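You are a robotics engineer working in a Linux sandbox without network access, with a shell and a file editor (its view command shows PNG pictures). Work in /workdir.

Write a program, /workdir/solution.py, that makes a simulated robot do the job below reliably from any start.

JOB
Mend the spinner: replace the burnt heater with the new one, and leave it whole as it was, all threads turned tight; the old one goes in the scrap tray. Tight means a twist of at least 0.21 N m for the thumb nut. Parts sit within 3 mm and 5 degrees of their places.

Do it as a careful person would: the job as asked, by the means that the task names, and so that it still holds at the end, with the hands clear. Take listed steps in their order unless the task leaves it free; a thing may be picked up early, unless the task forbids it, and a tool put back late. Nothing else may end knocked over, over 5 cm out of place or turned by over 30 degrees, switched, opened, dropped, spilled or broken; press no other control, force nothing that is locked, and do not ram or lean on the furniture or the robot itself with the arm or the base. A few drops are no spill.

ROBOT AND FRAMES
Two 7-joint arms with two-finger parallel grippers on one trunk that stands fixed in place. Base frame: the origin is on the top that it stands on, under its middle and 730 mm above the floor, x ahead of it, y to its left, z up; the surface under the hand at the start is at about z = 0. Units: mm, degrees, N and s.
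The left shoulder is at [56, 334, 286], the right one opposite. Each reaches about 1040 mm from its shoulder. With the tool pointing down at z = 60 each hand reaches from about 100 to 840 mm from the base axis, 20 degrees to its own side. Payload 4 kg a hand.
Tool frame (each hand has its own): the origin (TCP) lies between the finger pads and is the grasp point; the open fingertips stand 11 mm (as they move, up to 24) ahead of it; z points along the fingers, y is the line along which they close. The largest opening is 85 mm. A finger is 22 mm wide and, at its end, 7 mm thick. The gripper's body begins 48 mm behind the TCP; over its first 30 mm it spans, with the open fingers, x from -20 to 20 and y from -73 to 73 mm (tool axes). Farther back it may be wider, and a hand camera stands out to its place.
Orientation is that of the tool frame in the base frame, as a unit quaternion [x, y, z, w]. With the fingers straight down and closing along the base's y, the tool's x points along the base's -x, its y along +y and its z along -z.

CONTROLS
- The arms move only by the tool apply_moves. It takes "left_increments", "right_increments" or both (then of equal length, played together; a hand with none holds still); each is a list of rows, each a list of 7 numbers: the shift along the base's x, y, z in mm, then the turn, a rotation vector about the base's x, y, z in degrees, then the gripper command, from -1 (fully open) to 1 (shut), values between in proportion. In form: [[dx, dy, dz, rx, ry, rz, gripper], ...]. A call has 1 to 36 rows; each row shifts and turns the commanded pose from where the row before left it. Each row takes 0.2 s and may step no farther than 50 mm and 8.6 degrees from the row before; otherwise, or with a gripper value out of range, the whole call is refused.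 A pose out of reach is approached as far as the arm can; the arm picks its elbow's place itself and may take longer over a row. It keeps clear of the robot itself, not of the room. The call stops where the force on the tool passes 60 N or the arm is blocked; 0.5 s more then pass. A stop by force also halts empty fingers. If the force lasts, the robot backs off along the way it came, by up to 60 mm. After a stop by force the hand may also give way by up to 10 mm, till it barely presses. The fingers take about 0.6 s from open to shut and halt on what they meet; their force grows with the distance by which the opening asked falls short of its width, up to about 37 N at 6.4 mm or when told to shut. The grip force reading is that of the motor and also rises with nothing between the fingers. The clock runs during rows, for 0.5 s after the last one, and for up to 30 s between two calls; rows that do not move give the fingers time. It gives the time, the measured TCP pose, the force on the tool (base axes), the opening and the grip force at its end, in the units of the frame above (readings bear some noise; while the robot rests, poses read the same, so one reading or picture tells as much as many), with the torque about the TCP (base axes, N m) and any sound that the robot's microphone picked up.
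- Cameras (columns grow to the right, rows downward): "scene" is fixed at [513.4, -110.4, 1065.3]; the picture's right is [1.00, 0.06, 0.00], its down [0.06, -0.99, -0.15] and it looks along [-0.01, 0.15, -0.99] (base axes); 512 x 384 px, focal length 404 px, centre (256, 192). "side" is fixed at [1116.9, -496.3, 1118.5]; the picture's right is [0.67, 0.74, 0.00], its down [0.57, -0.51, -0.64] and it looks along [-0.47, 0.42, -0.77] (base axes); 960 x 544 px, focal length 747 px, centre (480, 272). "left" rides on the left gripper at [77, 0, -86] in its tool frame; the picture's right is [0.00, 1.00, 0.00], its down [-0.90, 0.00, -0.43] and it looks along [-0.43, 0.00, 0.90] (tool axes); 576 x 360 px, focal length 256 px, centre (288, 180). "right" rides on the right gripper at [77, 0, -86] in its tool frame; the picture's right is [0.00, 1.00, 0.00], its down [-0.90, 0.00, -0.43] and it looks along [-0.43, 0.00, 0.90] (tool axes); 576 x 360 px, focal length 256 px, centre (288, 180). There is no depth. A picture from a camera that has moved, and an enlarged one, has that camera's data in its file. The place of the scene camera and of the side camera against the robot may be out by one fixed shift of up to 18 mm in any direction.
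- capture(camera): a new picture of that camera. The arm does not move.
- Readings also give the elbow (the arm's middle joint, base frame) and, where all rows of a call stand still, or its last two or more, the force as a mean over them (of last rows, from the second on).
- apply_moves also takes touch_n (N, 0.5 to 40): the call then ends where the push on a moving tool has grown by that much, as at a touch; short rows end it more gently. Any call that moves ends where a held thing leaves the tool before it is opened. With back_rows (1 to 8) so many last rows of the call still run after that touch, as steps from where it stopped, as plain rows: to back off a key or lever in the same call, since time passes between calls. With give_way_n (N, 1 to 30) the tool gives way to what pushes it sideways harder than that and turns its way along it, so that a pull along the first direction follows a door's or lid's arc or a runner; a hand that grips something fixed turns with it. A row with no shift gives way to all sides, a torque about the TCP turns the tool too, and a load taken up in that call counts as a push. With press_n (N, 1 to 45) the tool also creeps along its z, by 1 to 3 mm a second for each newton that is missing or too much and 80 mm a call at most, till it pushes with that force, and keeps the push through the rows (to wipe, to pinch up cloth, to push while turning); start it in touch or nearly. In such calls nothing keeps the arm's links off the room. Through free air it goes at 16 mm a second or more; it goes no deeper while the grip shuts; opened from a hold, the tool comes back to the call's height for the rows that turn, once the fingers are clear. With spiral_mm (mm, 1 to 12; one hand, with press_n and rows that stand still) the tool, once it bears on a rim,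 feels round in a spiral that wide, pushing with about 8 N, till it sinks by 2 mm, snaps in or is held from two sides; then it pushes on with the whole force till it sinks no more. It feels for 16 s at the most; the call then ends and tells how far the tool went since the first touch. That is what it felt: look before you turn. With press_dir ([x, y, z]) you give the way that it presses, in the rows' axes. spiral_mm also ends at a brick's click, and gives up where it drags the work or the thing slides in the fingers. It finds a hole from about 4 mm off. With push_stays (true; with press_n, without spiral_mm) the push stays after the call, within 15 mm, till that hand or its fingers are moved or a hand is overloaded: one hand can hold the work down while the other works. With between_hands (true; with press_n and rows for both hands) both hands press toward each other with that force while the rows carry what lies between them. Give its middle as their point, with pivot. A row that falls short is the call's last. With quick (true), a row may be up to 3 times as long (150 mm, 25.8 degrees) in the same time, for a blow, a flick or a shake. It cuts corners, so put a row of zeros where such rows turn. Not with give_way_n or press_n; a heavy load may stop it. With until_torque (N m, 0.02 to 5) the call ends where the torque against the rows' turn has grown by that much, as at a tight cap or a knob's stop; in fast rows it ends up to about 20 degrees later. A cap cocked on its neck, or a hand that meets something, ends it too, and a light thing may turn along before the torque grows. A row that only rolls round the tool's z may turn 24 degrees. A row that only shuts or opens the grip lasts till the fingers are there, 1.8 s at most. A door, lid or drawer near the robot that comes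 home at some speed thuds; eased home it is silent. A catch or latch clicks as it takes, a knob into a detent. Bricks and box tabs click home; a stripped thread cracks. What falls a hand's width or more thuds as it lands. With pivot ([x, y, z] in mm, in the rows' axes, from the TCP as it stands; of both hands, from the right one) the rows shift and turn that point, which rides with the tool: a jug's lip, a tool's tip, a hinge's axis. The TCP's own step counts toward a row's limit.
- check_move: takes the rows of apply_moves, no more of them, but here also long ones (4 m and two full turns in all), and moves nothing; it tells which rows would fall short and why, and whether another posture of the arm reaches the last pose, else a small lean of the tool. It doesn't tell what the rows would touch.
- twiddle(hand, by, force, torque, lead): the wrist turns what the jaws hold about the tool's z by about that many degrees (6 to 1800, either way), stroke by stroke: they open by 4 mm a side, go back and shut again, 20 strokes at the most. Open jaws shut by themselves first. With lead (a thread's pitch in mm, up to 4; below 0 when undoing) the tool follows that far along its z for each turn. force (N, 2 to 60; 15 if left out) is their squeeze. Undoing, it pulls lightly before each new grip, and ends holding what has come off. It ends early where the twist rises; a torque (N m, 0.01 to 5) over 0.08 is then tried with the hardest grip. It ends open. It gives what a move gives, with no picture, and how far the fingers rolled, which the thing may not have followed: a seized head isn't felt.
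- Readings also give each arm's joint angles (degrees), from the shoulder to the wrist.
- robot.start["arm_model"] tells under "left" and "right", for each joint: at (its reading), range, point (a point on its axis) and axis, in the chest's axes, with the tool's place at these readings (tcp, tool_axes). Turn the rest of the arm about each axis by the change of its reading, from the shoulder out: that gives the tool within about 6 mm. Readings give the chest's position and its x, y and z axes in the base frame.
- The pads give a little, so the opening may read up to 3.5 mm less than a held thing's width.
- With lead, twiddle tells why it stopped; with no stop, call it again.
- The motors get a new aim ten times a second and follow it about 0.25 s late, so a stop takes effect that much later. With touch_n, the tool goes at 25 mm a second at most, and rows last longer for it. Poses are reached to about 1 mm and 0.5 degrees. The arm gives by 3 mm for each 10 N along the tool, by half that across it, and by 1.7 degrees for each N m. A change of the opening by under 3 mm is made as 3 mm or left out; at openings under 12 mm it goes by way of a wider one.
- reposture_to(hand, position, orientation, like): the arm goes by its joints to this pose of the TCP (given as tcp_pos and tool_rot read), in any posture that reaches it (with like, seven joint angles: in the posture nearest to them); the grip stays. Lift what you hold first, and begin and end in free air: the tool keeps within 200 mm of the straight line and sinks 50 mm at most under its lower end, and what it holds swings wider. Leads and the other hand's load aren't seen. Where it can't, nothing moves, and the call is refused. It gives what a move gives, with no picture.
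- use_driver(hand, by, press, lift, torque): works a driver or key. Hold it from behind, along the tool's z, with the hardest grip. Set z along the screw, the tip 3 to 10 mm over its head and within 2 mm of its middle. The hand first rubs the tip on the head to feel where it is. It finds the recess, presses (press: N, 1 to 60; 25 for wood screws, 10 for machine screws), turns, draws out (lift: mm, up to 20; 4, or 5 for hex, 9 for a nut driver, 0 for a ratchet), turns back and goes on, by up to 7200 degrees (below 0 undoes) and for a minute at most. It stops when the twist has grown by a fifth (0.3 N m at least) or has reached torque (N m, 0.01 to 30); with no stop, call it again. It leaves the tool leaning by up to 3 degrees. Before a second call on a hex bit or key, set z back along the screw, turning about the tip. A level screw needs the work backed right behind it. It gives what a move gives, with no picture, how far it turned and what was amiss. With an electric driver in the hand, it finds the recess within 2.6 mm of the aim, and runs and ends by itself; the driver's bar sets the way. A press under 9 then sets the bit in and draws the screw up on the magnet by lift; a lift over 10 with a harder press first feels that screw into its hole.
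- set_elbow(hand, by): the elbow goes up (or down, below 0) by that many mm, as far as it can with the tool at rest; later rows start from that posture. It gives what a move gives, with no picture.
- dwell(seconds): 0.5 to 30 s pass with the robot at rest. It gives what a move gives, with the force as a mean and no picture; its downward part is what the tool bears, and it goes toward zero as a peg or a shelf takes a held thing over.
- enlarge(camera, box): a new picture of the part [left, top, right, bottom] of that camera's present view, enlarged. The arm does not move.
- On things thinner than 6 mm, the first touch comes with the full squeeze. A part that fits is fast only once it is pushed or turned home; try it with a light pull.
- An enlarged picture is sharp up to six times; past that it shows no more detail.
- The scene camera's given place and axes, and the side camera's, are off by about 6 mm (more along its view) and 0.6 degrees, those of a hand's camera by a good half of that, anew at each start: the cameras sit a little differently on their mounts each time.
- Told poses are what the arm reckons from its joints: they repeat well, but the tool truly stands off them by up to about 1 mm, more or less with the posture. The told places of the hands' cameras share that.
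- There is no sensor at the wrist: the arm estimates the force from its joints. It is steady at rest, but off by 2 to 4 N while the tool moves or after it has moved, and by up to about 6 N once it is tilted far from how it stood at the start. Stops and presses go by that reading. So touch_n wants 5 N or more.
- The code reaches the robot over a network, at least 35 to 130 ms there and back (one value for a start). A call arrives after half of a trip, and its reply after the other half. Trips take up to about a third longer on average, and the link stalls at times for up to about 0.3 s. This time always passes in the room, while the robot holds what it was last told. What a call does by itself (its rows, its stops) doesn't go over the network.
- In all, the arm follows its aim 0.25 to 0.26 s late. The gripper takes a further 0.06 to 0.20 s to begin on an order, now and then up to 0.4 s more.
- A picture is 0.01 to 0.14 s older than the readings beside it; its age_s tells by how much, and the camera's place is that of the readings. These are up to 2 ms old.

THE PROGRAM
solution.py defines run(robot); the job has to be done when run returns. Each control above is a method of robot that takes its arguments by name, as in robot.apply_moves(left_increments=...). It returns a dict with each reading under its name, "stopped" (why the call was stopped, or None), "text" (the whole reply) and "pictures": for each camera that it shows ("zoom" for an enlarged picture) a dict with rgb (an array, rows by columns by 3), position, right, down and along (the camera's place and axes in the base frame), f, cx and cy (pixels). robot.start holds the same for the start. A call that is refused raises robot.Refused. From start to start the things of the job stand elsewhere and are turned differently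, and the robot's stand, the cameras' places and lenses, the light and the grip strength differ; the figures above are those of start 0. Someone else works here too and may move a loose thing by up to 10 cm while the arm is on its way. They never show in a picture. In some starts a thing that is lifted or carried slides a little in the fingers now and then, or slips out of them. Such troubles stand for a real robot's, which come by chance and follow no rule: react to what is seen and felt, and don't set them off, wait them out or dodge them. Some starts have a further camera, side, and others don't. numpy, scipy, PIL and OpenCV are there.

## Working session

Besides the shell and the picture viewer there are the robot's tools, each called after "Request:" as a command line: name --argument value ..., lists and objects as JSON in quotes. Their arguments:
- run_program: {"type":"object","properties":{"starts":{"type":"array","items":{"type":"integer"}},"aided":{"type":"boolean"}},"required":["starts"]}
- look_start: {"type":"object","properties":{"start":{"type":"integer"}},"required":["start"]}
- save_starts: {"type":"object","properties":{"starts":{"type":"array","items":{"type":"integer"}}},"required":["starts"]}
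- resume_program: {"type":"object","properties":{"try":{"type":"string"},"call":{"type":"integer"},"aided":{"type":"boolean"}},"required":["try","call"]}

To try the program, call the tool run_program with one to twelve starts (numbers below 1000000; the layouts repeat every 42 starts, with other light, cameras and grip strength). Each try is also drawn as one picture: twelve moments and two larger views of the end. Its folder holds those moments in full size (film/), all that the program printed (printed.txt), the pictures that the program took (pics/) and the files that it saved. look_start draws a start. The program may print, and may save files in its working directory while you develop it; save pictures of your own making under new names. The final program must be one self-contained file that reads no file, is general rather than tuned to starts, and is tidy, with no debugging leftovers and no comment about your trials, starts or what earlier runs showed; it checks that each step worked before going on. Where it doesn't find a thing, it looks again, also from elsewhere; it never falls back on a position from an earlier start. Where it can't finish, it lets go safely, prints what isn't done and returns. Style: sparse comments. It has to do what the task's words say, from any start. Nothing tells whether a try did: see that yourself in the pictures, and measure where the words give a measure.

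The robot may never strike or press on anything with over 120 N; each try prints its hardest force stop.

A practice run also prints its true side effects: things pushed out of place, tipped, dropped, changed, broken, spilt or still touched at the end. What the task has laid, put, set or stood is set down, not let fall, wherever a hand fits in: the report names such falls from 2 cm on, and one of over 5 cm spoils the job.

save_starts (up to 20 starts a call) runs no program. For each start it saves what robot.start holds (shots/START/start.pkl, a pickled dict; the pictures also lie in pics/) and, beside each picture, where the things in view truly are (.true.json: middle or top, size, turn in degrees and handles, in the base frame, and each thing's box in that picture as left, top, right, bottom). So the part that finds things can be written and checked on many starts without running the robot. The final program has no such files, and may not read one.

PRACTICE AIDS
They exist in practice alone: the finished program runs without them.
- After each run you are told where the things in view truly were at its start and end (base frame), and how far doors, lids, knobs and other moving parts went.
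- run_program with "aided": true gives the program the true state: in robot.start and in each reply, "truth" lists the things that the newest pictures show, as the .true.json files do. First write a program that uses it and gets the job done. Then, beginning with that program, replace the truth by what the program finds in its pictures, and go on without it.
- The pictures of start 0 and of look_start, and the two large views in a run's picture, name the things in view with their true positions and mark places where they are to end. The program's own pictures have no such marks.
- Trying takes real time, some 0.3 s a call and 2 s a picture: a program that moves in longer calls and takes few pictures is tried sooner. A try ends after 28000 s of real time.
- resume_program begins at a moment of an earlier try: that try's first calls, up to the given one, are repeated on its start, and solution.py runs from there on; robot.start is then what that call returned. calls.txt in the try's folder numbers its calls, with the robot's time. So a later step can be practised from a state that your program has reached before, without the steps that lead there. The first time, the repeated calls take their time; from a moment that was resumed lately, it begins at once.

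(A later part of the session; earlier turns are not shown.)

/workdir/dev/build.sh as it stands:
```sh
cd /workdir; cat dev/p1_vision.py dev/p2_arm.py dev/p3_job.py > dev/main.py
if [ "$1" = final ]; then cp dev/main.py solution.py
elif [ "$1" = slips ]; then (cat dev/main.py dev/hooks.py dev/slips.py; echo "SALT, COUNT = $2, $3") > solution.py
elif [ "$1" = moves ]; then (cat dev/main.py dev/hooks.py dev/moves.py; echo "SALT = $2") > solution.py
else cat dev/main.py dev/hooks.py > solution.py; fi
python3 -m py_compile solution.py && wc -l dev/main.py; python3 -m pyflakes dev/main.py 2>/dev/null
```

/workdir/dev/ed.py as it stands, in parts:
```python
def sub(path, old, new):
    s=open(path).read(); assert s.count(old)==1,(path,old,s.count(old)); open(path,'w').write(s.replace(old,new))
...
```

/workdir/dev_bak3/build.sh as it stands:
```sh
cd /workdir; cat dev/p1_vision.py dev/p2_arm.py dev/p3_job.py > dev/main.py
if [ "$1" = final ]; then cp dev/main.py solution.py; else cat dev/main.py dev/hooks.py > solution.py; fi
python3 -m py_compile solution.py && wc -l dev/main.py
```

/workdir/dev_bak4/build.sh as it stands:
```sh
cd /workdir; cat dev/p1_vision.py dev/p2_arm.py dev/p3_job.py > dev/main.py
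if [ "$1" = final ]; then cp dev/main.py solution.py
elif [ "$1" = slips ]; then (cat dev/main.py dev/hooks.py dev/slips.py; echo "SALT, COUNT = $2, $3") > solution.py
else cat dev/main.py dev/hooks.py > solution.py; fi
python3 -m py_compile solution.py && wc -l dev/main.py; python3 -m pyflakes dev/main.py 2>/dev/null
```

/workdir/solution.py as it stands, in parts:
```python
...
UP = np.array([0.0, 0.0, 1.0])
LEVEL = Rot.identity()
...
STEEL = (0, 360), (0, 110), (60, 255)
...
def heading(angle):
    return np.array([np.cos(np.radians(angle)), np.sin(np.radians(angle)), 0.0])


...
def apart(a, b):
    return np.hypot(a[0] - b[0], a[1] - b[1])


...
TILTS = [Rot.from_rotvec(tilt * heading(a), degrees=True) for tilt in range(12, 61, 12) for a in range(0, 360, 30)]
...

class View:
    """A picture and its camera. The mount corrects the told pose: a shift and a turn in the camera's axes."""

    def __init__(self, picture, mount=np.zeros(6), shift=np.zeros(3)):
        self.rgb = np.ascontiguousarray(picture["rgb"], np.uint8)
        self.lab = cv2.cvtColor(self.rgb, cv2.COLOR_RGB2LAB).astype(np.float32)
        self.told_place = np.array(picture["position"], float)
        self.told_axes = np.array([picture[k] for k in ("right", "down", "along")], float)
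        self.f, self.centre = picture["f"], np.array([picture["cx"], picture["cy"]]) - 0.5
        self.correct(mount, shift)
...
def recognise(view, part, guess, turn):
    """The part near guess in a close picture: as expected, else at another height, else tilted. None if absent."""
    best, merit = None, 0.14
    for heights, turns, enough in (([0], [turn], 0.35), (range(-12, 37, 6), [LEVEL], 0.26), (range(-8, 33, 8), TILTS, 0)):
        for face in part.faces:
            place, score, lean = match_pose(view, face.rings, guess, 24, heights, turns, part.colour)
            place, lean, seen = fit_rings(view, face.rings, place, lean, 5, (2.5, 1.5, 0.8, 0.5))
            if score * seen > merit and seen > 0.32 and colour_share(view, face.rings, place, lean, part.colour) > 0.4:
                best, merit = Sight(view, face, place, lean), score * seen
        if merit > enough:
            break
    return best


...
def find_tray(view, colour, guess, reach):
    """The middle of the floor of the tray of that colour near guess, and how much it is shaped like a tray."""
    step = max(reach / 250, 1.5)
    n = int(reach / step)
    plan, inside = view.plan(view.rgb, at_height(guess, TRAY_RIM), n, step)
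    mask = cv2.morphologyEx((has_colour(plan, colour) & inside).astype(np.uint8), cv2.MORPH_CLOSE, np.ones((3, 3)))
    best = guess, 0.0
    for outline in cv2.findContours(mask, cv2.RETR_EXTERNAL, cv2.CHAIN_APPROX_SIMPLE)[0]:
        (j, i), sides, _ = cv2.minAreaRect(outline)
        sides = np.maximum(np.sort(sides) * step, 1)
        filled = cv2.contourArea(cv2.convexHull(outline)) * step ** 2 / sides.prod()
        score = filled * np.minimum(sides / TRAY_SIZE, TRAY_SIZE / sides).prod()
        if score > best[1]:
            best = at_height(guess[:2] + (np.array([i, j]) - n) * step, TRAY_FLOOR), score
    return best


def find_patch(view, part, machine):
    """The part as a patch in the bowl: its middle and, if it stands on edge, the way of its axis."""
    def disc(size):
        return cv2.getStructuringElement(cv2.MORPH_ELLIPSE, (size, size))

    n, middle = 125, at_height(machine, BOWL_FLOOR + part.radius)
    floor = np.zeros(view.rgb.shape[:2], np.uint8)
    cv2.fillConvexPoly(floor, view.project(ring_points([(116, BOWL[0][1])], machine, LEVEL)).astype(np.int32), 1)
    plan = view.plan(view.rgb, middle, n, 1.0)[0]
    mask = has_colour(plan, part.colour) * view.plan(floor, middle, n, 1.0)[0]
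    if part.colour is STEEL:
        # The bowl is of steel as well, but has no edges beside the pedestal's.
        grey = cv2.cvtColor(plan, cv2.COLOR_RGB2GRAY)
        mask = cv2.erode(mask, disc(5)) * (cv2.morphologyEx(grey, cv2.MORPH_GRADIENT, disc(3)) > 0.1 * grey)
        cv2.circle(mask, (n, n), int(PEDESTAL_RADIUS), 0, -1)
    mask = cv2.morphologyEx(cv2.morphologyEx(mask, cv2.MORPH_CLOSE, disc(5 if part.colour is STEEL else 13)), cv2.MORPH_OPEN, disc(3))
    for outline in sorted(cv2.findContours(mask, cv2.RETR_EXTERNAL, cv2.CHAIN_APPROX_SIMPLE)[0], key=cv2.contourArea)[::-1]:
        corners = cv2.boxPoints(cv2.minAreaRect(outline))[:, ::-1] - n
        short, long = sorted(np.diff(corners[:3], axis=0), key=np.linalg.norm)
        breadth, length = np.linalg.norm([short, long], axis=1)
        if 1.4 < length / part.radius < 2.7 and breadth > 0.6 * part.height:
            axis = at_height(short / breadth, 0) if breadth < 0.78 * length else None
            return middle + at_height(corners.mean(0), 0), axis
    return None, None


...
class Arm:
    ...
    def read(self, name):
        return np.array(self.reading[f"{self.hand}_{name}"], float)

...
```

```bash
cd /workdir && cat dev/p2_arm.py
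```

```text
class Arm:
    """Keeps the commanded pose of one arm, so that it can be sent to places rather than by steps."""

    def __init__(self, robot, hand):
        self.robot, self.hand, self.reading = robot, hand, robot.start
        self.shoulder = at_height(robot.start["arm_model"][hand]["point"][0], robot.start["chest position"][2])
        self.grip = 1 - min(self.read("gripper_width"), 85) / 42.5
        self.holding = False
        self.sync()

    def read(self, name):
        return np.array(self.reading[f"{self.hand}_{name}"], float)

    def sync(self):
        self.pos, self.rot = self.read("tcp_pos"), Rot.from_quat(self.read("tool_rot"))
        x, y, z = self.rot.as_matrix().T
        joints = self.read("joint angles")
        rough = self.facing(self.pos, joints[6])
        self.yaw = rough + wrap(np.degrees(np.arctan2(-y[0], y[1])) - rough)
        self.pitch = np.degrees(np.arctan2(x[2], -z[2]))

    def bearing(self, point):
        return np.degrees(np.arctan2(point[1] - self.shoulder[1], point[0] - self.shoulder[0]))

    def facing(self, point, wrist=0.0):
        """The yaw at that point with the last joint at about wrist; at 0 the camera is on the far side."""
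        return self.bearing(point) - 180 + wrist

    def pitch_for(self, *points):
        """The least pitch that brings the wrist within the arm's reach at all these points."""
        for pitch in sorted(range(-24, 45, 2), key=abs):
            s, c = 309 * np.sin(np.radians(pitch)), 309 * np.cos(np.radians(pitch))
            if all(255 < np.hypot(apart(p, self.shoulder) - s, p[2] + c - self.shoulder[2]) < 712 for p in points):
                return pitch
        return 44 if apart(points[0], self.shoulder) > 500 else 0

    def move(self, pos=None, yaw=None, pitch=None, step=40.0, turn=8.4, **how):
        """Goes there in a straight line; False if it was stopped or fell short."""
        start = np.r_[self.pos, self.yaw, self.pitch]
        goal = np.r_[self.pos if pos is None else pos, self.yaw if yaw is None else yaw,
                     self.pitch if pitch is None else pitch]
        way = goal - start
        count = int(np.ceil(max(1, np.linalg.norm(way[:3]) / step, np.hypot(*way[3:]) / turn)))
        for first in range(0, count, 36):
            rows = []
            for k in range(first, min(first + 36, count)):
                aim = start + way * (k + 1) / count
                # Rows count in tenths, so each one makes up for the rounding of the one before.
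                shift = np.round(aim[:3] - self.pos, 1)
                spin = (attitude(*aim[3:]) * self.rot.inv()).as_rotvec(degrees=True) * (yaw is not None)
                spin = np.round(spin * min(1, 8.5 / (np.linalg.norm(spin) + 1e-9)), 1)
                self.pos, self.rot = self.pos + shift, Rot.from_rotvec(spin, degrees=True) * self.rot
                rows.append([*shift.tolist(), *spin.tolist(), float(self.grip)])
            self.yaw, self.pitch = aim[3:]
            self.reading = self.robot.apply_moves(**{f"{self.hand}_increments": rows}, **how)
            miss = self.read("tcp_pos") - self.pos
            askew = np.degrees((Rot.from_quat(self.read("tool_rot")) * self.rot.inv()).magnitude())
            free = np.linalg.norm(self.read("contact_force")) < 5
            if self.reading["stopped"] or "press_n" in how or free and (np.linalg.norm(miss) > 4 or askew > 3):
                self.sync()
                return False
            if free and way.any():
                self.pos = self.pos + 0.25 * miss
        return True

    def jaws(self, width):
        self.grip = float(np.clip(1 - width / 42.5, -1, 1))
        self.move()
        return float(self.read("gripper_width"))

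    def settle(self):
        self.reading = self.robot.dwell(seconds=0.5)

    def swing(self, pos, rot):
        """Goes to any pose in free air, turning the shortest way."""
        way = np.r_[pos - self.pos, (rot * self.rot.inv()).as_rotvec(degrees=True)]
        count = int(max(np.linalg.norm(way[:3]) / 30, np.linalg.norm(way[3:]) / 6)) + 1
        rows = np.diff(np.round(np.outer(np.arange(count + 1) / count, way), 1), axis=0)
        self.reading = self.robot.apply_moves(**{f"{self.hand}_increments": [[*row, self.grip] for row in rows.tolist()]})
        self.sync()

    def stand_over(self, point):
        """Goes there with the elbow up and the last joint in the middle of its range."""
        yaw, like = self.facing(point), [float(self.bearing(point)), 30, 0, 70, 0, 80, 0]
        try:
            self.reading = self.robot.reposture_to(
                hand=self.hand, position=point.tolist(), orientation=attitude(yaw).as_quat().tolist(), like=like)
            self.sync()
        except self.robot.Refused:
            self.move(point, yaw, 0)

    def stand_aside(self):
        self.stand_over(np.array([290.0, 1.4 * self.shoulder[1], 420.0]))
```

```bash
cd /workdir && cat dev/p3_job.py
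```

```text
class Job:
    def __init__(self, robot):
        self.robot, self.arm, self.left = robot, Arm(robot, "right"), Arm(robot, "left")
        self.mount, self.shift = np.zeros(6), np.zeros(3)
        self.machine = self.held = self.as_taken = self.in_hand = None
        self.threaded = True
        self.scrap, self.spares = Tray("scrap tray", TRAY_RED), Tray("spares tray", TRAY_GREEN)
        self.nut = Part("thumb nut", 13.8, 17.0, 122.0, BRASS, [
            Face([(13.15, 0.0), (3.3, 0.0)], 27.5, 9.0), Face([(9.07, 0.0), (3.2, 0.0), (13.8, -5.1)], 27.5, 9.0)])
        self.lid = Part("lid", 29.0, 26.0, 105.0, LID_RED, [
            Face([(16.0, 0.0), (3.57, 0.0), (29.0, -17.0)], 34.0, 9.0),
            Face([(22.4, 0.0), (3.5, 0.0), (28.9, -4.5)], 57.0, 1.0)])
        heater = [Face([(28.0, -0.5), (24.3, 0.0), (23.5, -1.0), (23.5, -25.2)], 55.5, 0.0)]
        self.old = Part("burnt heater", 28.0, 26.0, 84.0, SOOT, heater)
        self.new = Part("new heater", 28.0, 26.0, 84.0, STEEL, heater)
        self.parts = [self.nut, self.lid, self.old, self.new]

    # Looking

    def snap(self, point=None, span=0.0):
        """A picture from the hand: the whole view, or enlarged to span mm around a point."""
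        self.arm.settle()
        if point is None:
            return View(self.robot.capture(camera="right")["pictures"]["right"], self.mount, self.shift)
        c = CAMERA_AXES @ (self.arm.rot.inv().apply(point - self.arm.pos) - CAMERA) - self.mount[:3]
        half = np.clip(128 * span / c[2], 30, 180) * np.array([1.6, 1.0])
        middle = np.clip([288, 180] + 256 * c[:2] / c[2], half, [576, 360] - half)
        box = [int(v) for v in (*(middle - half), *(middle + half))]
        return View(self.robot.enlarge(camera="right", box=box)["pictures"]["zoom"], self.mount, self.shift)

    def room_views(self):
        names = [name for name in ("scene", "side") if name in self.robot.start["pictures"]]
        return [View(self.robot.capture(camera=name)["pictures"][name]) for name in names]

    def sweep(self):
        """Pictures of the whole bench: from the fixed cameras, then from the hand at several places."""
        yield from self.room_views()
        for angle, distance in ((35, 430), (70, 480), (100, 480), (0, 380), (-30, 330)):
            spot = at_height(self.arm.shoulder + distance * heading(angle), 400)
            self.go(spot, self.arm.facing(spot), clear=400)
            yield self.snap()
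        yield from self.room_views()

    def find_machine(self):
        def guesses():
            views = [View(picture) for picture in self.robot.start["pictures"].values()]
            yield max((match_rings(view, BOWL, TABLE_MIDDLE, 550) for view in views), key=lambda found: found[1])
            for view in self.sweep():
                yield match_rings(view, BOWL, TABLE_MIDDLE, 550)

        for place, score in guesses():
            if score > 0.4 and 150 < apart(place, self.arm.shoulder) < 720:
                self.arm.stand_over(at_height(place, 400))
                place, score, _ = match_pose(self.snap(), BOWL, place, 160, (-12, 0, 12))
                if score > 0.5:
                    self.machine = at_height(place, 0)
                    return
        raise Trouble("the floss maker was not found")

    def calibrate_camera(self):
        """Views the spindle from several sides and heights, which tells how the camera really sits."""
        for attempt in range(3):
            sights, shifts = [], []
            for z, wrist, aside in ((380, 0, 0), (330, 110, 60), (280, -110, 60), (170, -110, 0), (170, 110, 0), (170, 0, 0)):
                yaw = self.arm.facing(self.machine, wrist + 25 * attempt)
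                self.go(at_height(self.machine + aside * heading(self.arm.bearing(self.machine)), z), yaw)
                view = self.snap()
                shifts.append(view.tool_pos + self.shift - self.arm.read("tcp_pos"))
                place, _, _ = match_pose(view, BOWL, self.machine, 130, (-12, 0, 12))
                place, seen = fit_in_depth(view, BOWL, at_height(place, 0), 30, range(-20, 21, 4))
                if seen < 0.4:
                    continue
                if apart(place, self.machine) > 30:
                    self.machine, sights = at_height(place, 0), []
                sights.append((view, BOWL, place))
                if not aside and z < 200:
                    view = self.snap(place + 105 * UP, 90)
                    top, seen = fit_in_depth(view, STACK, place, 12, (-3, 0, 3))
                    if seen > 0.5:
                        sights.append((view, STACK, top))
            if len(sights) >= 7:
                shift = np.mean(shifts, axis=0)
                mount, spindle, worst = calibrate(sights, shift)
                if worst < 2.0:
                    self.mount, self.shift, self.machine = mount, shift, spindle
                    return [view for view, rings, _ in sights if rings is BOWL]
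        raise Trouble("the spinner could not be seen clearly")

    def search_tray(self, tray, views):
        def best_of(views):
            return max((find_tray(view, tray.colour, TABLE_MIDDLE, 600) for view in views), key=lambda found: found[1])

        best = best_of(views)
        if best[1] < 0.7:
            for view in self.sweep():
                best = max(best, best_of([view]), key=lambda found: found[1])
                if best[1] > 0.7:
                    break
        if best[1] < 0.4:
            raise Trouble(f"the {tray.name} was not found")
        tray.place = best[0]

    def survey(self):
        self.left.move(at_height(self.left.pos, 420))
        self.arm.move(at_height(self.arm.pos, 420))
        self.left.move(np.array([290.0, 490.0, 420.0]))
        self.arm.jaws(85)
        self.find_machine()
        views = self.calibrate_camera() + self.room_views()
        for part in (self.nut, self.lid, self.old):
            part.place = at_height(self.machine, part.seat)
        for tray in (self.scrap, self.spares):
            self.search_tray(tray, views)
        self.new.place = self.spares.place + self.new.height * UP

    def see_machine(self):
        """Measures the machine's place anew from over it; what lies in the bowl goes along with it."""
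        for z, wrist in ((CLEAR, None), (CLEAR, None), (260, 0), (CLEAR, 40), (360, -40), (CLEAR, 0), (CLEAR, -40)):
            if wrist is not None or apart(self.arm.pos, self.machine) > 30 or self.arm.pos[2] < z - 10:
                yaw = self.arm.yaw if wrist is None else self.arm.facing(self.machine, wrist)
                self.go(at_height(self.machine, z), yaw, self.arm.pitch)
            view = self.snap()
            place, score = match_rings(view, BOWL, self.machine, 130)
            place, _, seen = fit_rings(view, BOWL, place, windows=(3, 1.5, 0.7))
            if score > 0.3 and seen > 0.3:
                moved = place - self.machine
                for part in self.parts:
                    if part.place is not None and apart(part.place, self.machine) < BOWL[0][0]:
                        part.place = part.place + moved
                self.machine = place
                if z == CLEAR and apart(self.arm.pos, place) < 30:
                    return
        raise Trouble("the floss maker was lost from view")

    def overlook(self, point, distance, lead=0):
        """Goes that far over the point. With a lead, the point shows beyond a held part."""
        yaw = self.arm.facing(point)
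        pitch = self.arm.pitch_for(at_height(point, CLEAR))
        self.go(point - attitude(yaw, pitch).apply([lead, 0, distance]), yaw, pitch)

    def see_tray(self, tray):
        for attempt in range(6):
            if attempt == 3:
                self.search_tray(tray, self.room_views())
            self.overlook(tray.place, 280 + 25 * (attempt % 3), 40)
            place, score = find_tray(self.snap(), tray.colour, tray.place, 230)
            if score > 0.25:
                tray.place = place
            if score > 0.78 - 0.03 * attempt:
                return
        raise Trouble(f"the {tray.name} was lost from view")

    def resting_heights(self, part, point):
        """The heights that the part's top can have when it stands at that point."""
        distance = apart(point, self.machine)
        if distance < 8:
            return [part.seat] + [part.seat + THREAD_LENGTH] * (part is self.nut)
        if distance < BOWL[0][0]:
            return [BOWL_FLOOR + part.height]
        return [TRAY_FLOOR + part.height, part.height]

    def sight(self, part, guess, turn, aside):
        """One close look at the part, from over it or from that far aside; None if it is not there."""
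        yaw, pitch = self.approach(part, guess, turn)
        spot, side = guess - attitude(yaw, pitch).apply(52 * UP), heading(yaw + 90)
        if aside:
            inward = 1 if side @ (self.machine - guess) > 0 else -1
            spot = at_height(spot + aside * inward * side, max(spot[2] + 20, CLEAR))
        self.go(spot, yaw, pitch)
        return recognise(self.snap(guess - 5 * UP, 2 * part.radius + 56), part, guess, turn)

    def measure(self, part, guess):
        """Finds the part's place and side from two close looks, and gives its tilt; None if it is not there."""
        sights, turn = [], LEVEL
        for aside in (100, 0, -100):
            sight = self.sight(part, guess, turn, aside) if len(sights) < 2 and (sights or aside >= 0) else None
            if sight:
                sights.append(sight)
                guess, turn = sight.place, sight.turn
        if len(sights) < 2 or sights[0].face is not sights[1].face:
            return None
        place = triangulate(sights)
        heights = self.resting_heights(part, place)
        if max(np.linalg.norm(place - sight.place) for sight in sights) > 12 or place[2] < min(heights) - 6:
            return None
        level = standing_place(sights, at_height(place, min(heights, key=lambda z: abs(z - place[2]))))
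        part.upside_down = sights[0].face is not part.faces[0]
        part.place = place if level is None else level
        return turn if level is None else LEVEL

    def candidates(self, part, view, around, reach):
        found = []
        for z in {BOWL_FLOOR + part.height, TRAY_FLOOR + part.height, part.seat}:
            for face in part.faces:
                place, score = match_rings(view, face.rings, at_height(around, z), reach, colour=part.colour)
                if score > 0.25 and min(abs(h - z) for h in self.resting_heights(part, place)) < 1:
                    found.append((score, place))
        return [place for _, place in sorted(found, key=lambda f: -f[0])[:3]]

    def search_bowl(self, part):
        """Yields where the part may lie in the bowl. What stands on edge or can't be made out is pushed over."""
        self.see_machine()
        floor = at_height(self.machine, BOWL_FLOOR)
        for attempt in range(5):
            self.overlook(floor, 280)
            view = self.snap(floor, 400)
            if part.colour is STEEL:
                place, score, _ = match_pose(view, part.face.rings, floor + part.height * UP, 95, (4, 12), TILTS, STEEL)
                if score > 0.4:
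                    yield place
            middle, axis = find_patch(view, part, self.machine)
            if middle is None:
                return
            if axis is None:
                yield at_height(middle, self.resting_heights(part, middle)[0])
                axis = np.cross(UP, middle - floor) / apart(middle, floor)
            self.topple(part, middle, axis, attempt)

    def locate(self, part, doubtful=False):
        """Finds the part, where it was last or else in wider and wider views, and gives its tilt."""
        def guesses():
            if not doubtful:
                yield part.place
            if apart(part.place, self.machine) < 200:
                yield from self.search_bowl(part)
            if doubtful:
                yield part.place
            for z, wrist, reach in ((230, 0, 150), (330, 90, 250), (330, -90, 250)):
                spot = at_height(part.place, z)
                pitch = self.arm.pitch_for(spot)
                self.go(spot, self.arm.facing(spot, 0 if pitch else wrist), pitch)
                yield from self.candidates(part, self.snap(), part.place, reach)
            yield from self.search_bowl(part)
            for view in self.sweep():
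                yield from self.candidates(part, view, TABLE_MIDDLE, 450)

        self.arm.jaws(85)
        for guess in guesses():
            turn = self.measure(part, guess)
            if turn is not None:
                return turn
        raise Trouble(f"the {part.name} was not found")

    def see_in_hand(self):
        """Measures how the held part sits in the fingers: its place in the tool's frame and the pitch that levels it."""
        part, (offset, pitch) = self.held, self.as_taken
        view = self.snap(self.arm.pos + self.arm.rot.apply(offset + 5 * UP), 2 * part.radius + 40)
        taken = view.tool_pos + view.tool_rot.apply(offset)
        best, merit = None, 0.3
        for extra in (0, 12, -12, 25, -25):
            turn = view.tool_rot * attitude(0, pitch + extra).inv()
            for drop in range(-3, 19, 3):
                place, _ = match_rings(view, part.face.rings, taken - drop * UP, 8, turn)
                place, lean, seen = fit_rings(view, part.face.rings, place, turn, free=5)
                # Of two like fits, a slide downward is the likelier one.
                score = seen - 0.02 * (apart(place, taken) + max(place[2] - taken[2], 0))
                if score > merit and abs(view.tool_rot.inv().apply(place - taken)[1]) < 3:
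                    best, merit = (place, lean), score
            if merit > 0.5:
                break
        if not best:
            return False
        axis = (view.tool_rot.inv() * best[1]).apply(UP)
        level = np.degrees(np.arctan2(axis[0], -axis[2]))
        self.in_hand = view.tool_rot.inv().apply(best[0] - view.tool_pos), pitch if abs(level - pitch) < 3 else level
        return True

    # Moving

    def check_grip(self):
        if self.held and abs(self.arm.read("gripper_width") - self.held.face.width) > 4:
            part, self.held = self.held, None
            part.place = at_height(self.arm.pos, self.resting_heights(part, self.arm.pos)[0])
            self.arm.jaws(part.face.width + 16)
            raise Slipped(f"the {part.name} slipped out of the fingers")

    def step(self, *where, **how):
        """One move, after which a held part must still be in the fingers."""
        done = self.arm.move(*where, **how)
        self.check_grip()
        return done

    def go(self, pos, yaw, pitch=0.0, clear=CLEAR):
        """Goes over what stands on the bench to that pose; False if it did not get there."""
        arm = self.arm
        if apart(pos, arm.pos) > 12 or abs(yaw - arm.yaw) + abs(pitch - arm.pitch) > 10:
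            if arm.pos[2] < clear - 2:
                self.step(at_height(arm.pos, clear))
< truncated lines 291-354 >
... * way, step=5, touch_n=10)
            self.step(self.arm.pos - 6 * way)
        self.step(self.arm.pos + 50 * UP)
        self.arm.jaws(85)

    def centre_in_tray(self, heater):
        """Slides a heater by its bore away from its tray's walls; False if there is no need."""
        tray = min((self.scrap, self.spares), key=lambda tray: apart(tray.place, heater.place))
        if apart(heater.place, tray.place) < 14 or apart(heater.place, self.machine) < BOWL[0][0]:
            return False
        self.see_tray(tray)
        distance = apart(heater.place, tray.place)
        if not 14 < distance < 50:
            return False
        middle = at_height(tray.place, heater.place[2])
        yaw, pitch = self.approach(heater, middle)
        bore = heater.place + attitude(yaw, pitch).apply(13 * UP)
        self.push(bore, (middle - heater.place) / distance, distance + 12, yaw, pitch)
        heater.place = middle
        return True

    def topple(self, part, middle, axis, attempt):
        """Pushes over a part that stands on edge: first toward where there is more room, then the other way."""
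        ways = sorted((axis, -axis), key=lambda way: -self.room_at(part, middle + 1.3 * part.radius * way))
        way, lead = ways[attempt % 2], part.height / 2 + 16
        past_spindle = min(apart(middle + t * way, self.machine) for t in np.linspace(-lead, part.radius)) > 17
        z = BOWL_FLOOR + 2 * part.radius - 6 if past_spindle else SPINDLE_TOP + 2
        facing = self.arm.facing(middle)
        yaw = facing + wrap(2 * (np.degrees(np.arctan2(way[1], way[0])) + 90 - facing)) / 2
        self.push(at_height(middle - lead * way, z), way, lead + 0.8 * part.radius, yaw, 0)

    def take(self, part, turn, yaw, pitch):
        """Grips the part where it was found and lifts it."""
        top = part.place + (UP - turn.apply(UP)) * part.height / 2
        grasp = top + (part.face.grasp - 14) * UP - attitude(yaw, pitch).apply(14 * UP)
        self.arm.jaws(part.face.width + 18)
        if self.go(grasp + 40 * UP, yaw, pitch) and self.step(grasp, step=5, touch_n=8) and self.hold(part, top):
            if self.step(grasp + 45 * UP, step=5, touch_n=14):
                return True
            self.step(grasp, step=5, touch_n=6)
            self.release()
        self.step(at_height(self.arm.pos, max(self.arm.pos[2], grasp[2] + 50)))
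        return False

    def turn_over(self, part):
        """Passes a part that is held upside down to the left hand, which stands it upright in the bowl."""
        right, left, top = self.arm, self.left, part.faces[0]
        self.see_in_hand()
        offset, pitch = self.in_hand
        self.step(at_height(right.pos, MEETING[2]))
        right.stand_over(MEETING)
        across = attitude(-90, pitch + 90)
        right.swing(MEETING - across.apply(offset), across)
        self.check_grip()
        grasp = MEETING + (part.height + top.grasp) * heading(90)
        left.jaws(top.width + 16)
        left.stand_over(grasp + 230 * heading(90))
        left.swing(grasp + 90 * heading(90), Rot.from_euler("x", 90, degrees=True))
        passed = left.move(grasp, step=5, touch_n=8) and abs(left.jaws(0) - top.width) < 3
        empty = right if passed else left
        empty.jaws(85)
        empty.move(empty.pos - empty.rot.apply(90 * UP), step=15)
        for arm in (right, left):
            spot = MEETING + [0, 0.8 * arm.shoulder[1], 0]
            arm.swing(spot, attitude(arm.facing(spot)))
        empty.stand_aside()
        if passed:
            self.arm, self.in_hand, part.upside_down = left, (top.grasp * UP, 0), False
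        try:
            above = at_height(self.machine, MEETING[2])
            self.step(above, self.arm.facing(above), self.arm.pitch_for(above))
            self.set_down(*self.parking(part))
        finally:
            if passed:
                self.withdraw()
                left.stand_aside()
            self.arm = right

    def pick(self, part, pitch=0):
        """Takes the part, upright and level; with that pitch if it stands in its tray or on the spindle."""
        tried, doubtful = [], False
        for _ in range(10):
            turn = self.locate(part, doubtful)
            leans, doubtful = tilt_of(turn) > 8, False
            if part in (self.old, self.new) and not leans and self.centre_in_tray(part):
                continue
            loose = 8 < apart(part.place, self.machine) < BOWL[0][0] and abs(pitch) > 10
            pose = self.approach(part, part.place, turn, 0 if loose else pitch, tried[1:])
            if not self.take(part, turn, *pose):
                tried, doubtful = tried + [pose[0]], True
            elif leans:
                self.set_down(*self.parking(part))
            elif part.upside_down:
                self.turn_over(part)
            if self.held:
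                return
        raise Trouble(f"the {part.name} could not be picked up")

    def pose_for(self, top, yaw):
        """The TCP, yaw and pitch that hold the part level with the middle of its top there."""
        offset, pitch = self.in_hand
        return top - attitude(yaw, pitch).apply(offset), yaw, pitch

    def lower(self, top):
        """Lowers the held part till it touches; tells how far above that place it stands."""
        self.step(*self.pose_for(top - 8 * UP, self.arm.yaw), step=5, touch_n=6)
        return self.height_over(top)

    def height_over(self, top):
        return (self.arm.read("tcp_pos") + self.arm.rot.apply(self.in_hand[0]) - top)[2]

    def set_down(self, floor, yaw):
        """Stands the held part on that point; False if something is in the way."""
        part, (offset, pitch) = self.held, self.in_hand
        top = floor + part.height * UP
        self.in_hand = offset, self.arm.pitch_for(top, at_height(top, CLEAR)) or np.clip(pitch, -10, 20)
        there = self.go(*self.pose_for(top + 45 * UP, yaw))
        if there and self.lower(top) < -6:
            self.lower(top - 8 * UP)
        if not there or self.height_over(top) > 35:
            self.step(self.arm.pos + 40 * UP)
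            self.in_hand = offset, pitch
            return False
        self.release()
        part.place = at_height(part.place, top[2])
        return True

    def parking(self, part):
        """A free spot on the bowl's floor that is easy to reach, and the yaw for it."""
        liked, distance = (48, 76) if part is self.nut else (-32, 72)

        def spot(wrist):
            return at_height(self.machine + distance * heading(self.arm.bearing(self.machine) + wrist), BOWL_FLOOR)

        def cost(wrist):
            crowded = max(part.radius + 25 - self.room_at(part, spot(wrist)), 0)
            strained = abs(self.arm.pitch_for(spot(wrist) + part.height * UP, at_height(spot(wrist), CLEAR)))
            return abs(wrist - liked) + 30 * crowded + 20 * strained

        wrist = min(range(-152, 153, 8), key=cost)
        return spot(wrist), self.arm.facing(self.machine, wrist)

    def fit_on(self, top):
        """Slides the held part down the spindle till its top is at that height."""
        part = self.held
        for attempt in range(4):
            yaw = self.arm.facing(self.machine)
            self.go(at_height(self.machine, CLEAR), yaw, self.in_hand[1])
            self.see_machine()
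            if not self.see_in_hand():
                return False
            self.step(*self.pose_for(at_height(self.machine, SPINDLE_TOP + 5 + part.height), yaw), step=10)
            if part is self.new:
                self.step(*self.pose_for(at_height(self.machine, top + 14), yaw), step=5, touch_n=6)
            seat = at_height(self.machine, top)
            gap = self.lower(seat)
            if gap > 2 and attempt:
                self.step(press_n=8, spiral_mm=4, press_dir=[0, 0, -1])
                self.step(self.arm.pos - (self.height_over(seat) + 8) * UP, step=5, touch_n=6)
                gap = self.height_over(seat)
            if abs(gap) < 2 + 1.5 * attempt:
                self.release()
                return True
            self.step(at_height(self.arm.pos, CLEAR), step=5, touch_n=14)
        return False

    # The steps of the job

    def retry(self, action, *args):
        for _ in range(6):
            try:
                if action(*args):
                    return
            except Slipped as slip:
                print(slip)
                self.robot.dwell(seconds=2)
        raise Trouble("it did not work after several tries")

    def grip_nut(self, top, wrist):
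        """Shuts the fingers on the nut on the spindle, at the start of a stroke; if it is not there, looks again."""
        arm, grasp = self.arm, at_height(self.machine, top + self.nut.face.grasp)
        yaw = arm.facing(self.machine, wrist)
        arm.jaws(self.nut.face.width + 14)
        if np.linalg.norm(arm.pos - grasp) > 6:
            there = self.go(grasp + 32 * UP, yaw) and arm.move(grasp, step=5, touch_n=8)
        else:
            there = arm.move(grasp, yaw, 0)
        if there and abs(arm.jaws(0) - self.nut.face.width) < 2:
            return True
        arm.jaws(85)
        arm.move(at_height(arm.pos, CLEAR))
        self.see_machine()
        return False

    def unscrew(self):
        arm, nut, risen = self.arm, self.nut, 0.0
        self.see_machine()
        for _ in range(16):
            if not self.grip_nut(nut.seat + min(risen, THREAD_LENGTH), -STROKE / 2):
                continue
            rise = PITCH * STROKE / 360
            risen += rise
            pull = 2.0 if risen > THREAD_LENGTH + 2 * rise else 0.0
            arm.move(arm.pos + (rise + pull) * UP, arm.yaw + STROKE)
            if risen > THREAD_LENGTH:
                back, nut.place = arm.pos, at_height(self.machine, nut.seat + THREAD_LENGTH)
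                lifted = arm.move(back + 12 * UP, step=2, touch_n=9)
                if lifted or arm.read("gripper_width") < nut.face.width - 4:
                    self.threaded = False
                    self.hold(nut, nut.place + 12 * UP)
                    return
                arm.move(back - pull * UP, touch_n=12)
        raise Trouble("the thumb nut did not come off")

    def park(self, part):
        if not self.held:
            self.pick(part)
        self.see_machine()
        return self.set_down(*self.parking(part))

    def is_scrapped(self):
        self.see_tray(self.scrap)
        top = self.scrap.place + self.old.height * UP
        place, score = match_rings(self.snap(top, 170), self.old.face.rings, top, 50, colour=SOOT)
        if score > 0.3:
            self.old.place = place
            if apart(place, top) < 25:
                return True
        return tilt_of(self.locate(self.old)) < 6 and apart(self.old.place, top) < 60

    def scrap_old(self):
        tray, old = self.scrap, self.old
        self.see_tray(tray)
        if not self.held:
            self.pick(old, self.arm.pitch_for(at_height(tray.place, CLEAR), at_height(self.machine, old.seat)))
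        return self.set_down(tray.place, self.arm.facing(tray.place)) and self.is_scrapped()

    def is_seated(self, part, top):
        part.place = at_height(self.machine, top)
        turn = self.locate(part)
        upright = tilt_of(turn) < 4 and not part.upside_down
        return upright and apart(part.place, self.machine) < 2.5 and abs(part.place[2] - top) < 1

    def assemble(self, part):
        top = part.seat + THREAD_LENGTH * (part is self.nut)
        if not self.held:
            self.pick(part, self.arm.pitch_for(at_height(self.machine, top + part.face.grasp)))
        if self.fit_on(top):
            return self.is_seated(part, top)
        if self.set_down(*self.parking(part)) and part is self.lid and not self.is_seated(self.new, self.new.seat):
            self.retry(self.assemble, self.new)
        return False

    def is_tight(self):
        """Turns on in small steps. Only a tight nut both resists and makes the fingers ride up on its corners."""
        arm = self.arm
        base, least, twist, rode = arm.read("moment")[2], np.inf, 0.0, 0.0
        for _ in range(14):
            arm.move(yaw=arm.yaw - 4, turn=2)
            least = min(least, arm.read("gripper_width"))
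            rode = max(rode, arm.read("gripper_width") - least)
            twist = max(twist, arm.read("moment")[2] - base)
            if twist > 0.27 and rode > 0.5:
                return True
        return False

    def tighten(self):
        arm, nut, sunk = self.arm, self.nut, 0.0
        for _ in range(20):
            if not self.grip_nut(nut.seat + max(THREAD_LENGTH - sunk, 0), STROKE / 2):
                continue
            if sunk > THREAD_LENGTH and self.is_tight():
                return True
            start, yaw = arm.yaw, arm.facing(self.machine, -STROKE / 2)
            drop = np.clip(THREAD_LENGTH - sunk, 0, PITCH * (start - yaw) / 360)
            limit = {"until_torque": 0.35} if sunk + drop > THREAD_LENGTH - 0.3 else {}
            if not arm.move(arm.pos - (drop + 0.5 * (sunk == 0)) * UP, yaw, **limit):
                sunk = max(sunk, THREAD_LENGTH)
            sunk += max(PITCH * (start - arm.yaw) / 360, 0.01)
        return False

    def fasten(self):
        if self.threaded:
            self.unscrew()
        if not self.assemble(self.nut):
            return False
        self.threaded = True
        tight = self.tighten()
        self.arm.jaws(self.nut.face.width + 16)
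        self.arm.move(self.arm.pos + 40 * UP)
        return tight and self.is_seated(self.nut, self.nut.seat)

    def withdraw(self):
        """Sets down what is still held and takes the hand clear."""
        try:
            if self.held and not self.set_down(*self.parking(self.held)):
                self.step(at_height(self.arm.pos, 0), step=5, touch_n=6)
                self.release()
        except Slipped as slip:
            print(slip)
        self.arm.jaws(85)
        self.arm.move(at_height(self.arm.pos, max(self.arm.pos[2], 220)))


def run(robot):
    job = Job(robot)
    steps = [
        ("find the machine and the trays", job.survey),
        ("undo the thumb nut", job.unscrew),
        ("put the thumb nut aside", lambda: job.retry(job.park, job.nut)),
        ("take the lid off", lambda: job.retry(job.park, job.lid)),
        ("put the burnt heater in the scrap tray", lambda: job.retry(job.scrap_old)),
        ("fit the new heater", lambda: job.retry(job.assemble, job.new)),
        ("put the lid on", lambda: job.retry(job.assemble, job.lid)),
        ("screw the thumb nut tight", lambda: job.retry(job.fasten)),
        ("check the scrap tray", lambda: job.is_scrapped() or job.retry(job.scrap_old)),
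    ]
    for number, (_, action) in enumerate(steps):
        try:
            action()
        except (Trouble, robot.Refused) as trouble:
            print(f"Stopped: {trouble}. Not done: {'; '.join(name for name, _ in steps[number:])}.")
            break
    else:
        print("The spinner is mended.")
    job.withdraw()
```

```bash
cd /workdir && sed -n 282,362p dev/p3_job.py; awk 'length > 120 {print FILENAME": "FNR": "length}' dev/p1_vision.py dev/p2_arm.py dev/p3_job.py; cat dev/ed.py
```

```text
        self.check_grip()
        return done

    def go(self, pos, yaw, pitch=0.0, clear=CLEAR):
        """Goes over what stands on the bench to that pose; False if it did not get there."""
        arm = self.arm
        if apart(pos, arm.pos) > 12 or abs(yaw - arm.yaw) + abs(pitch - arm.pitch) > 10:
            if arm.pos[2] < clear - 2:
                self.step(at_height(arm.pos, clear))
            self.step(at_height(pos, max(pos[2], clear)), yaw, pitch)
            there = apart(pos, arm.pos) < 12 and abs(wrap(yaw - arm.yaw)) + abs(pitch - arm.pitch) < 10
            if pos[2] >= clear or not there:
                return there
        guard = {"step": 10, "touch_n": 12} if pos[2] < min(arm.pos[2] - 15, CLEAR) else {}
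        self.step(pos, yaw, pitch, **guard)
        return np.linalg.norm(pos - arm.pos) < 12

    def approach(self, part, place, turn=LEVEL, pitch=0, tried=()):
        """The yaw and pitch at which the jaws meet the part squarely and the hand stays clearest of other things."""
        grasp = place + part.face.grasp * UP
        pitch = pitch or self.arm.pitch_for(grasp, at_height(place, CLEAR))
        if abs(pitch) > 10:
            return self.arm.facing(place), pitch
        half = part.face.width / 2 + 9
        shape = np.array([[x, s * y, z] for s in (-1, 1) for x, y, z in (
            (11, half + 7, 22), (-11, half + 7, 22), (11, half + 16, -8), (-11, half + 16, -8),
            (20, 73, -45), (-20, 73, -45), (60, 30, -65), (105, 30, -65))])
        things = [(self.machine, BOWL[0][0] - 3, BOWL[1][0], BOWL[1][1]), (self.machine, 0, 29, self.lid.seat),
                  (self.machine, 0, 3, SPINDLE_TOP), (np.zeros(3), 0, 75, 1000)]
        things += [(p.place, 0, p.radius, p.place[2]) for p in self.parts if p is not part]

        def cost(wrist):
            yaw = self.arm.facing(place, wrist)
            points = grasp + attitude(yaw, pitch).apply(shape)
            total = abs(wrist) / 30 + 1500 * (heading(yaw + 90) @ turn.apply(UP)) ** 2
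            total += sum(300 for other in tried if abs(wrap(2 * (yaw - other))) < 70)
            for middle, inner, outer, top in things:
                r = np.linalg.norm(points[:, :2] - middle[:2], axis=1)
                gap = np.max([inner - r, r - outer, points[:, 2] - top], axis=0)
                total += (np.maximum(15 - gap, 0) ** 2).sum()
            return total

        return self.arm.facing(place, min(range(-135, 136, 15), key=cost)), pitch

    def room_at(self, part, point):
        """How far a point in the bowl is from its wall, the pedestal and the other parts."""
        r = apart(point, self.machine)
        others = [apart(p.place, point) - p.radius for p in self.parts if p is not part]
        return min(BOWL[0][0] - r, r - PEDESTAL_RADIUS, *others)

    def hold(self, part, place):
        """Shuts the fingers and checks that the part, whose top is at that place, is between them."""
        if abs(self.arm.jaws(0) - part.face.width) > 3:
            self.arm.jaws(85)
            return False
        offset = self.arm.rot.inv().apply(place - self.arm.read("tcp_pos")) * [1, 0, 1]
        self.held, self.as_taken = part, (offset, self.arm.pitch)
        self.in_hand = self.as_taken
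        return True

    def release(self):
        part, self.held = self.held, None
        part.place = self.arm.read("tcp_pos") + self.arm.rot.apply(self.in_hand[0])
        self.arm.jaws(part.face.width + 16)
        self.step(self.arm.pos + 45 * UP, step=15)

    def push(self, tip, way, distance, yaw, pitch):
        """Brings the shut fingertips down to that point and moves them sideways."""
        start = tip - attitude(yaw, pitch).apply(24 * UP)
        self.arm.jaws(0)
        if self.go(start + 35 * UP, yaw, pitch):
            self.step(start, step=5, touch_n=8)
            self.step(self.arm.pos + 2 * UP + distance * way, step=5, touch_n=10)
            self.step(self.arm.pos - 6 * way)
        self.step(self.arm.pos + 50 * UP)
        self.arm.jaws(85)

    def centre_in_tray(self, heater):
        """Slides a heater by its bore away from its tray's walls; False if there is no need."""
        tray = min((self.scrap, self.spares), key=lambda tray: apart(tray.place, heater.place))
        if apart(heater.place, tray.place) < 14 or apart(heater.place, self.machine) < BOWL[0][0]:
dev/p1_vision.py: 248: 122
dev/p1_vision.py: 308: 134
dev/p1_vision.py: 309: 124
dev/p2_arm.py: 81: 122
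dev/p3_job.py: 66: 126
dev/p3_job.py: 247: 121
def sub(path, old, new):
    s=open(path).read(); assert s.count(old)==1,(path,old,s.count(old)); open(path,'w').write(s.replace(old,new))
def between(path, a, b, new):
    s=open(path).read(); i=s.index(a); j=s.index(b,i); open(path,'w').write(s[:i]+new+s[j:])
P='dev/p1_vision.py'; A='dev/p2_arm.py'; J='dev/p3_job.py'; H='dev/hooks.py'
```

```bash
cd /workdir && cp -r dev dev_bak5 && python3 - <<'EOF'
exec(open('dev/ed.py').read())
sub(P,'''    for heights, turns, enough in (([0], [turn], 0.35), (range(-12, 37, 6), [LEVEL], 0.26), (range(-8, 33, 8), TILTS, 0)):
''','''    searches = ([0], [turn], 0.35), (range(-12, 37, 6), [LEVEL], 0.26), (range(-8, 33, 8), TILTS, 0)
    for heights, turns, enough in searches:
''')
sub(P,'''    mask = cv2.morphologyEx(cv2.morphologyEx(mask, cv2.MORPH_CLOSE, disc(5 if part.colour is STEEL else 13)), cv2.MORPH_OPEN, disc(3))
    for outline in sorted(cv2.findContours(mask, cv2.RETR_EXTERNAL, cv2.CHAIN_APPROX_SIMPLE)[0], key=cv2.contourArea)[::-1]:
''','''    mask = cv2.morphologyEx(mask, cv2.MORPH_CLOSE, disc(5 if part.colour is STEEL else 13))
    for outline in sorted(outlines(cv2.morphologyEx(mask, cv2.MORPH_OPEN, disc(3))), key=cv2.contourArea)[::-1]:
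''')
sub(P,'''    for outline in cv2.findContours(mask, cv2.RETR_EXTERNAL, cv2.CHAIN_APPROX_SIMPLE)[0]:
''','''    for outline in outlines(mask):
''')
sub(P,'''class View:
''','''def outlines(mask):
    return cv2.findContours(mask, cv2.RETR_EXTERNAL, cv2.CHAIN_APPROX_SIMPLE)[0]


class View:
''')
sub(A,'''        rows = np.diff(np.round(np.outer(np.arange(count + 1) / count, way), 1), axis=0)
        self.reading = self.robot.apply_moves(**{f"{self.hand}_increments": [[*row, self.grip] for row in rows.tolist()]})
''','''        steps = np.diff(np.round(np.outer(np.arange(count + 1) / count, way), 1), axis=0)
        rows = [[*step, self.grip] for step in steps.tolist()]
        self.reading = self.robot.apply_moves(**{f"{self.hand}_increments": rows})
''')
sub(J,'''        for attempt in range(3):
            sights, shifts = [], []
            for z, wrist, aside in ((380, 0, 0), (330, 110, 60), (280, -110, 60), (170, -110, 0), (170, 110, 0), (170, 0, 0)):
''','''        poses = (380, 0, 0), (330, 110, 60), (280, -110, 60), (170, -110, 0), (170, 110, 0), (170, 0, 0)
        for attempt in range(3):
            sights, shifts = [], []
            for z, wrist, aside in poses:
''')
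sub(J,'''        """Measures how the held part sits in the fingers: its place in the tool's frame and the pitch that levels it."""
''','''        """Measures how the held part sits: its place in the tool's frame and the pitch that levels it."""
''')
sub(J,'''            sight = self.sight(part, guess, turn, aside) if len(sights) < 2 and (sights or aside >= 0) else None
            if sight:
''','''            if len(sights) == 2 or aside < 0 and not sights:
                break
            sight = self.sight(part, guess, turn, aside)
            if sight:
''')
sub(J,'''                axis = np.cross(UP, middle - floor) / apart(middle, floor)
''','''                axis = heading(np.degrees(np.arctan2(middle[1] - floor[1], middle[0] - floor[0])) + 90)
''')
EOF
sh dev/build.sh final; awk 'length > 120 {print FILENAME": "FNR": "length}' solution.py; grep -n "truth\|pickle\|open(" solution.py
```

```text
1119 dev/main.py
```

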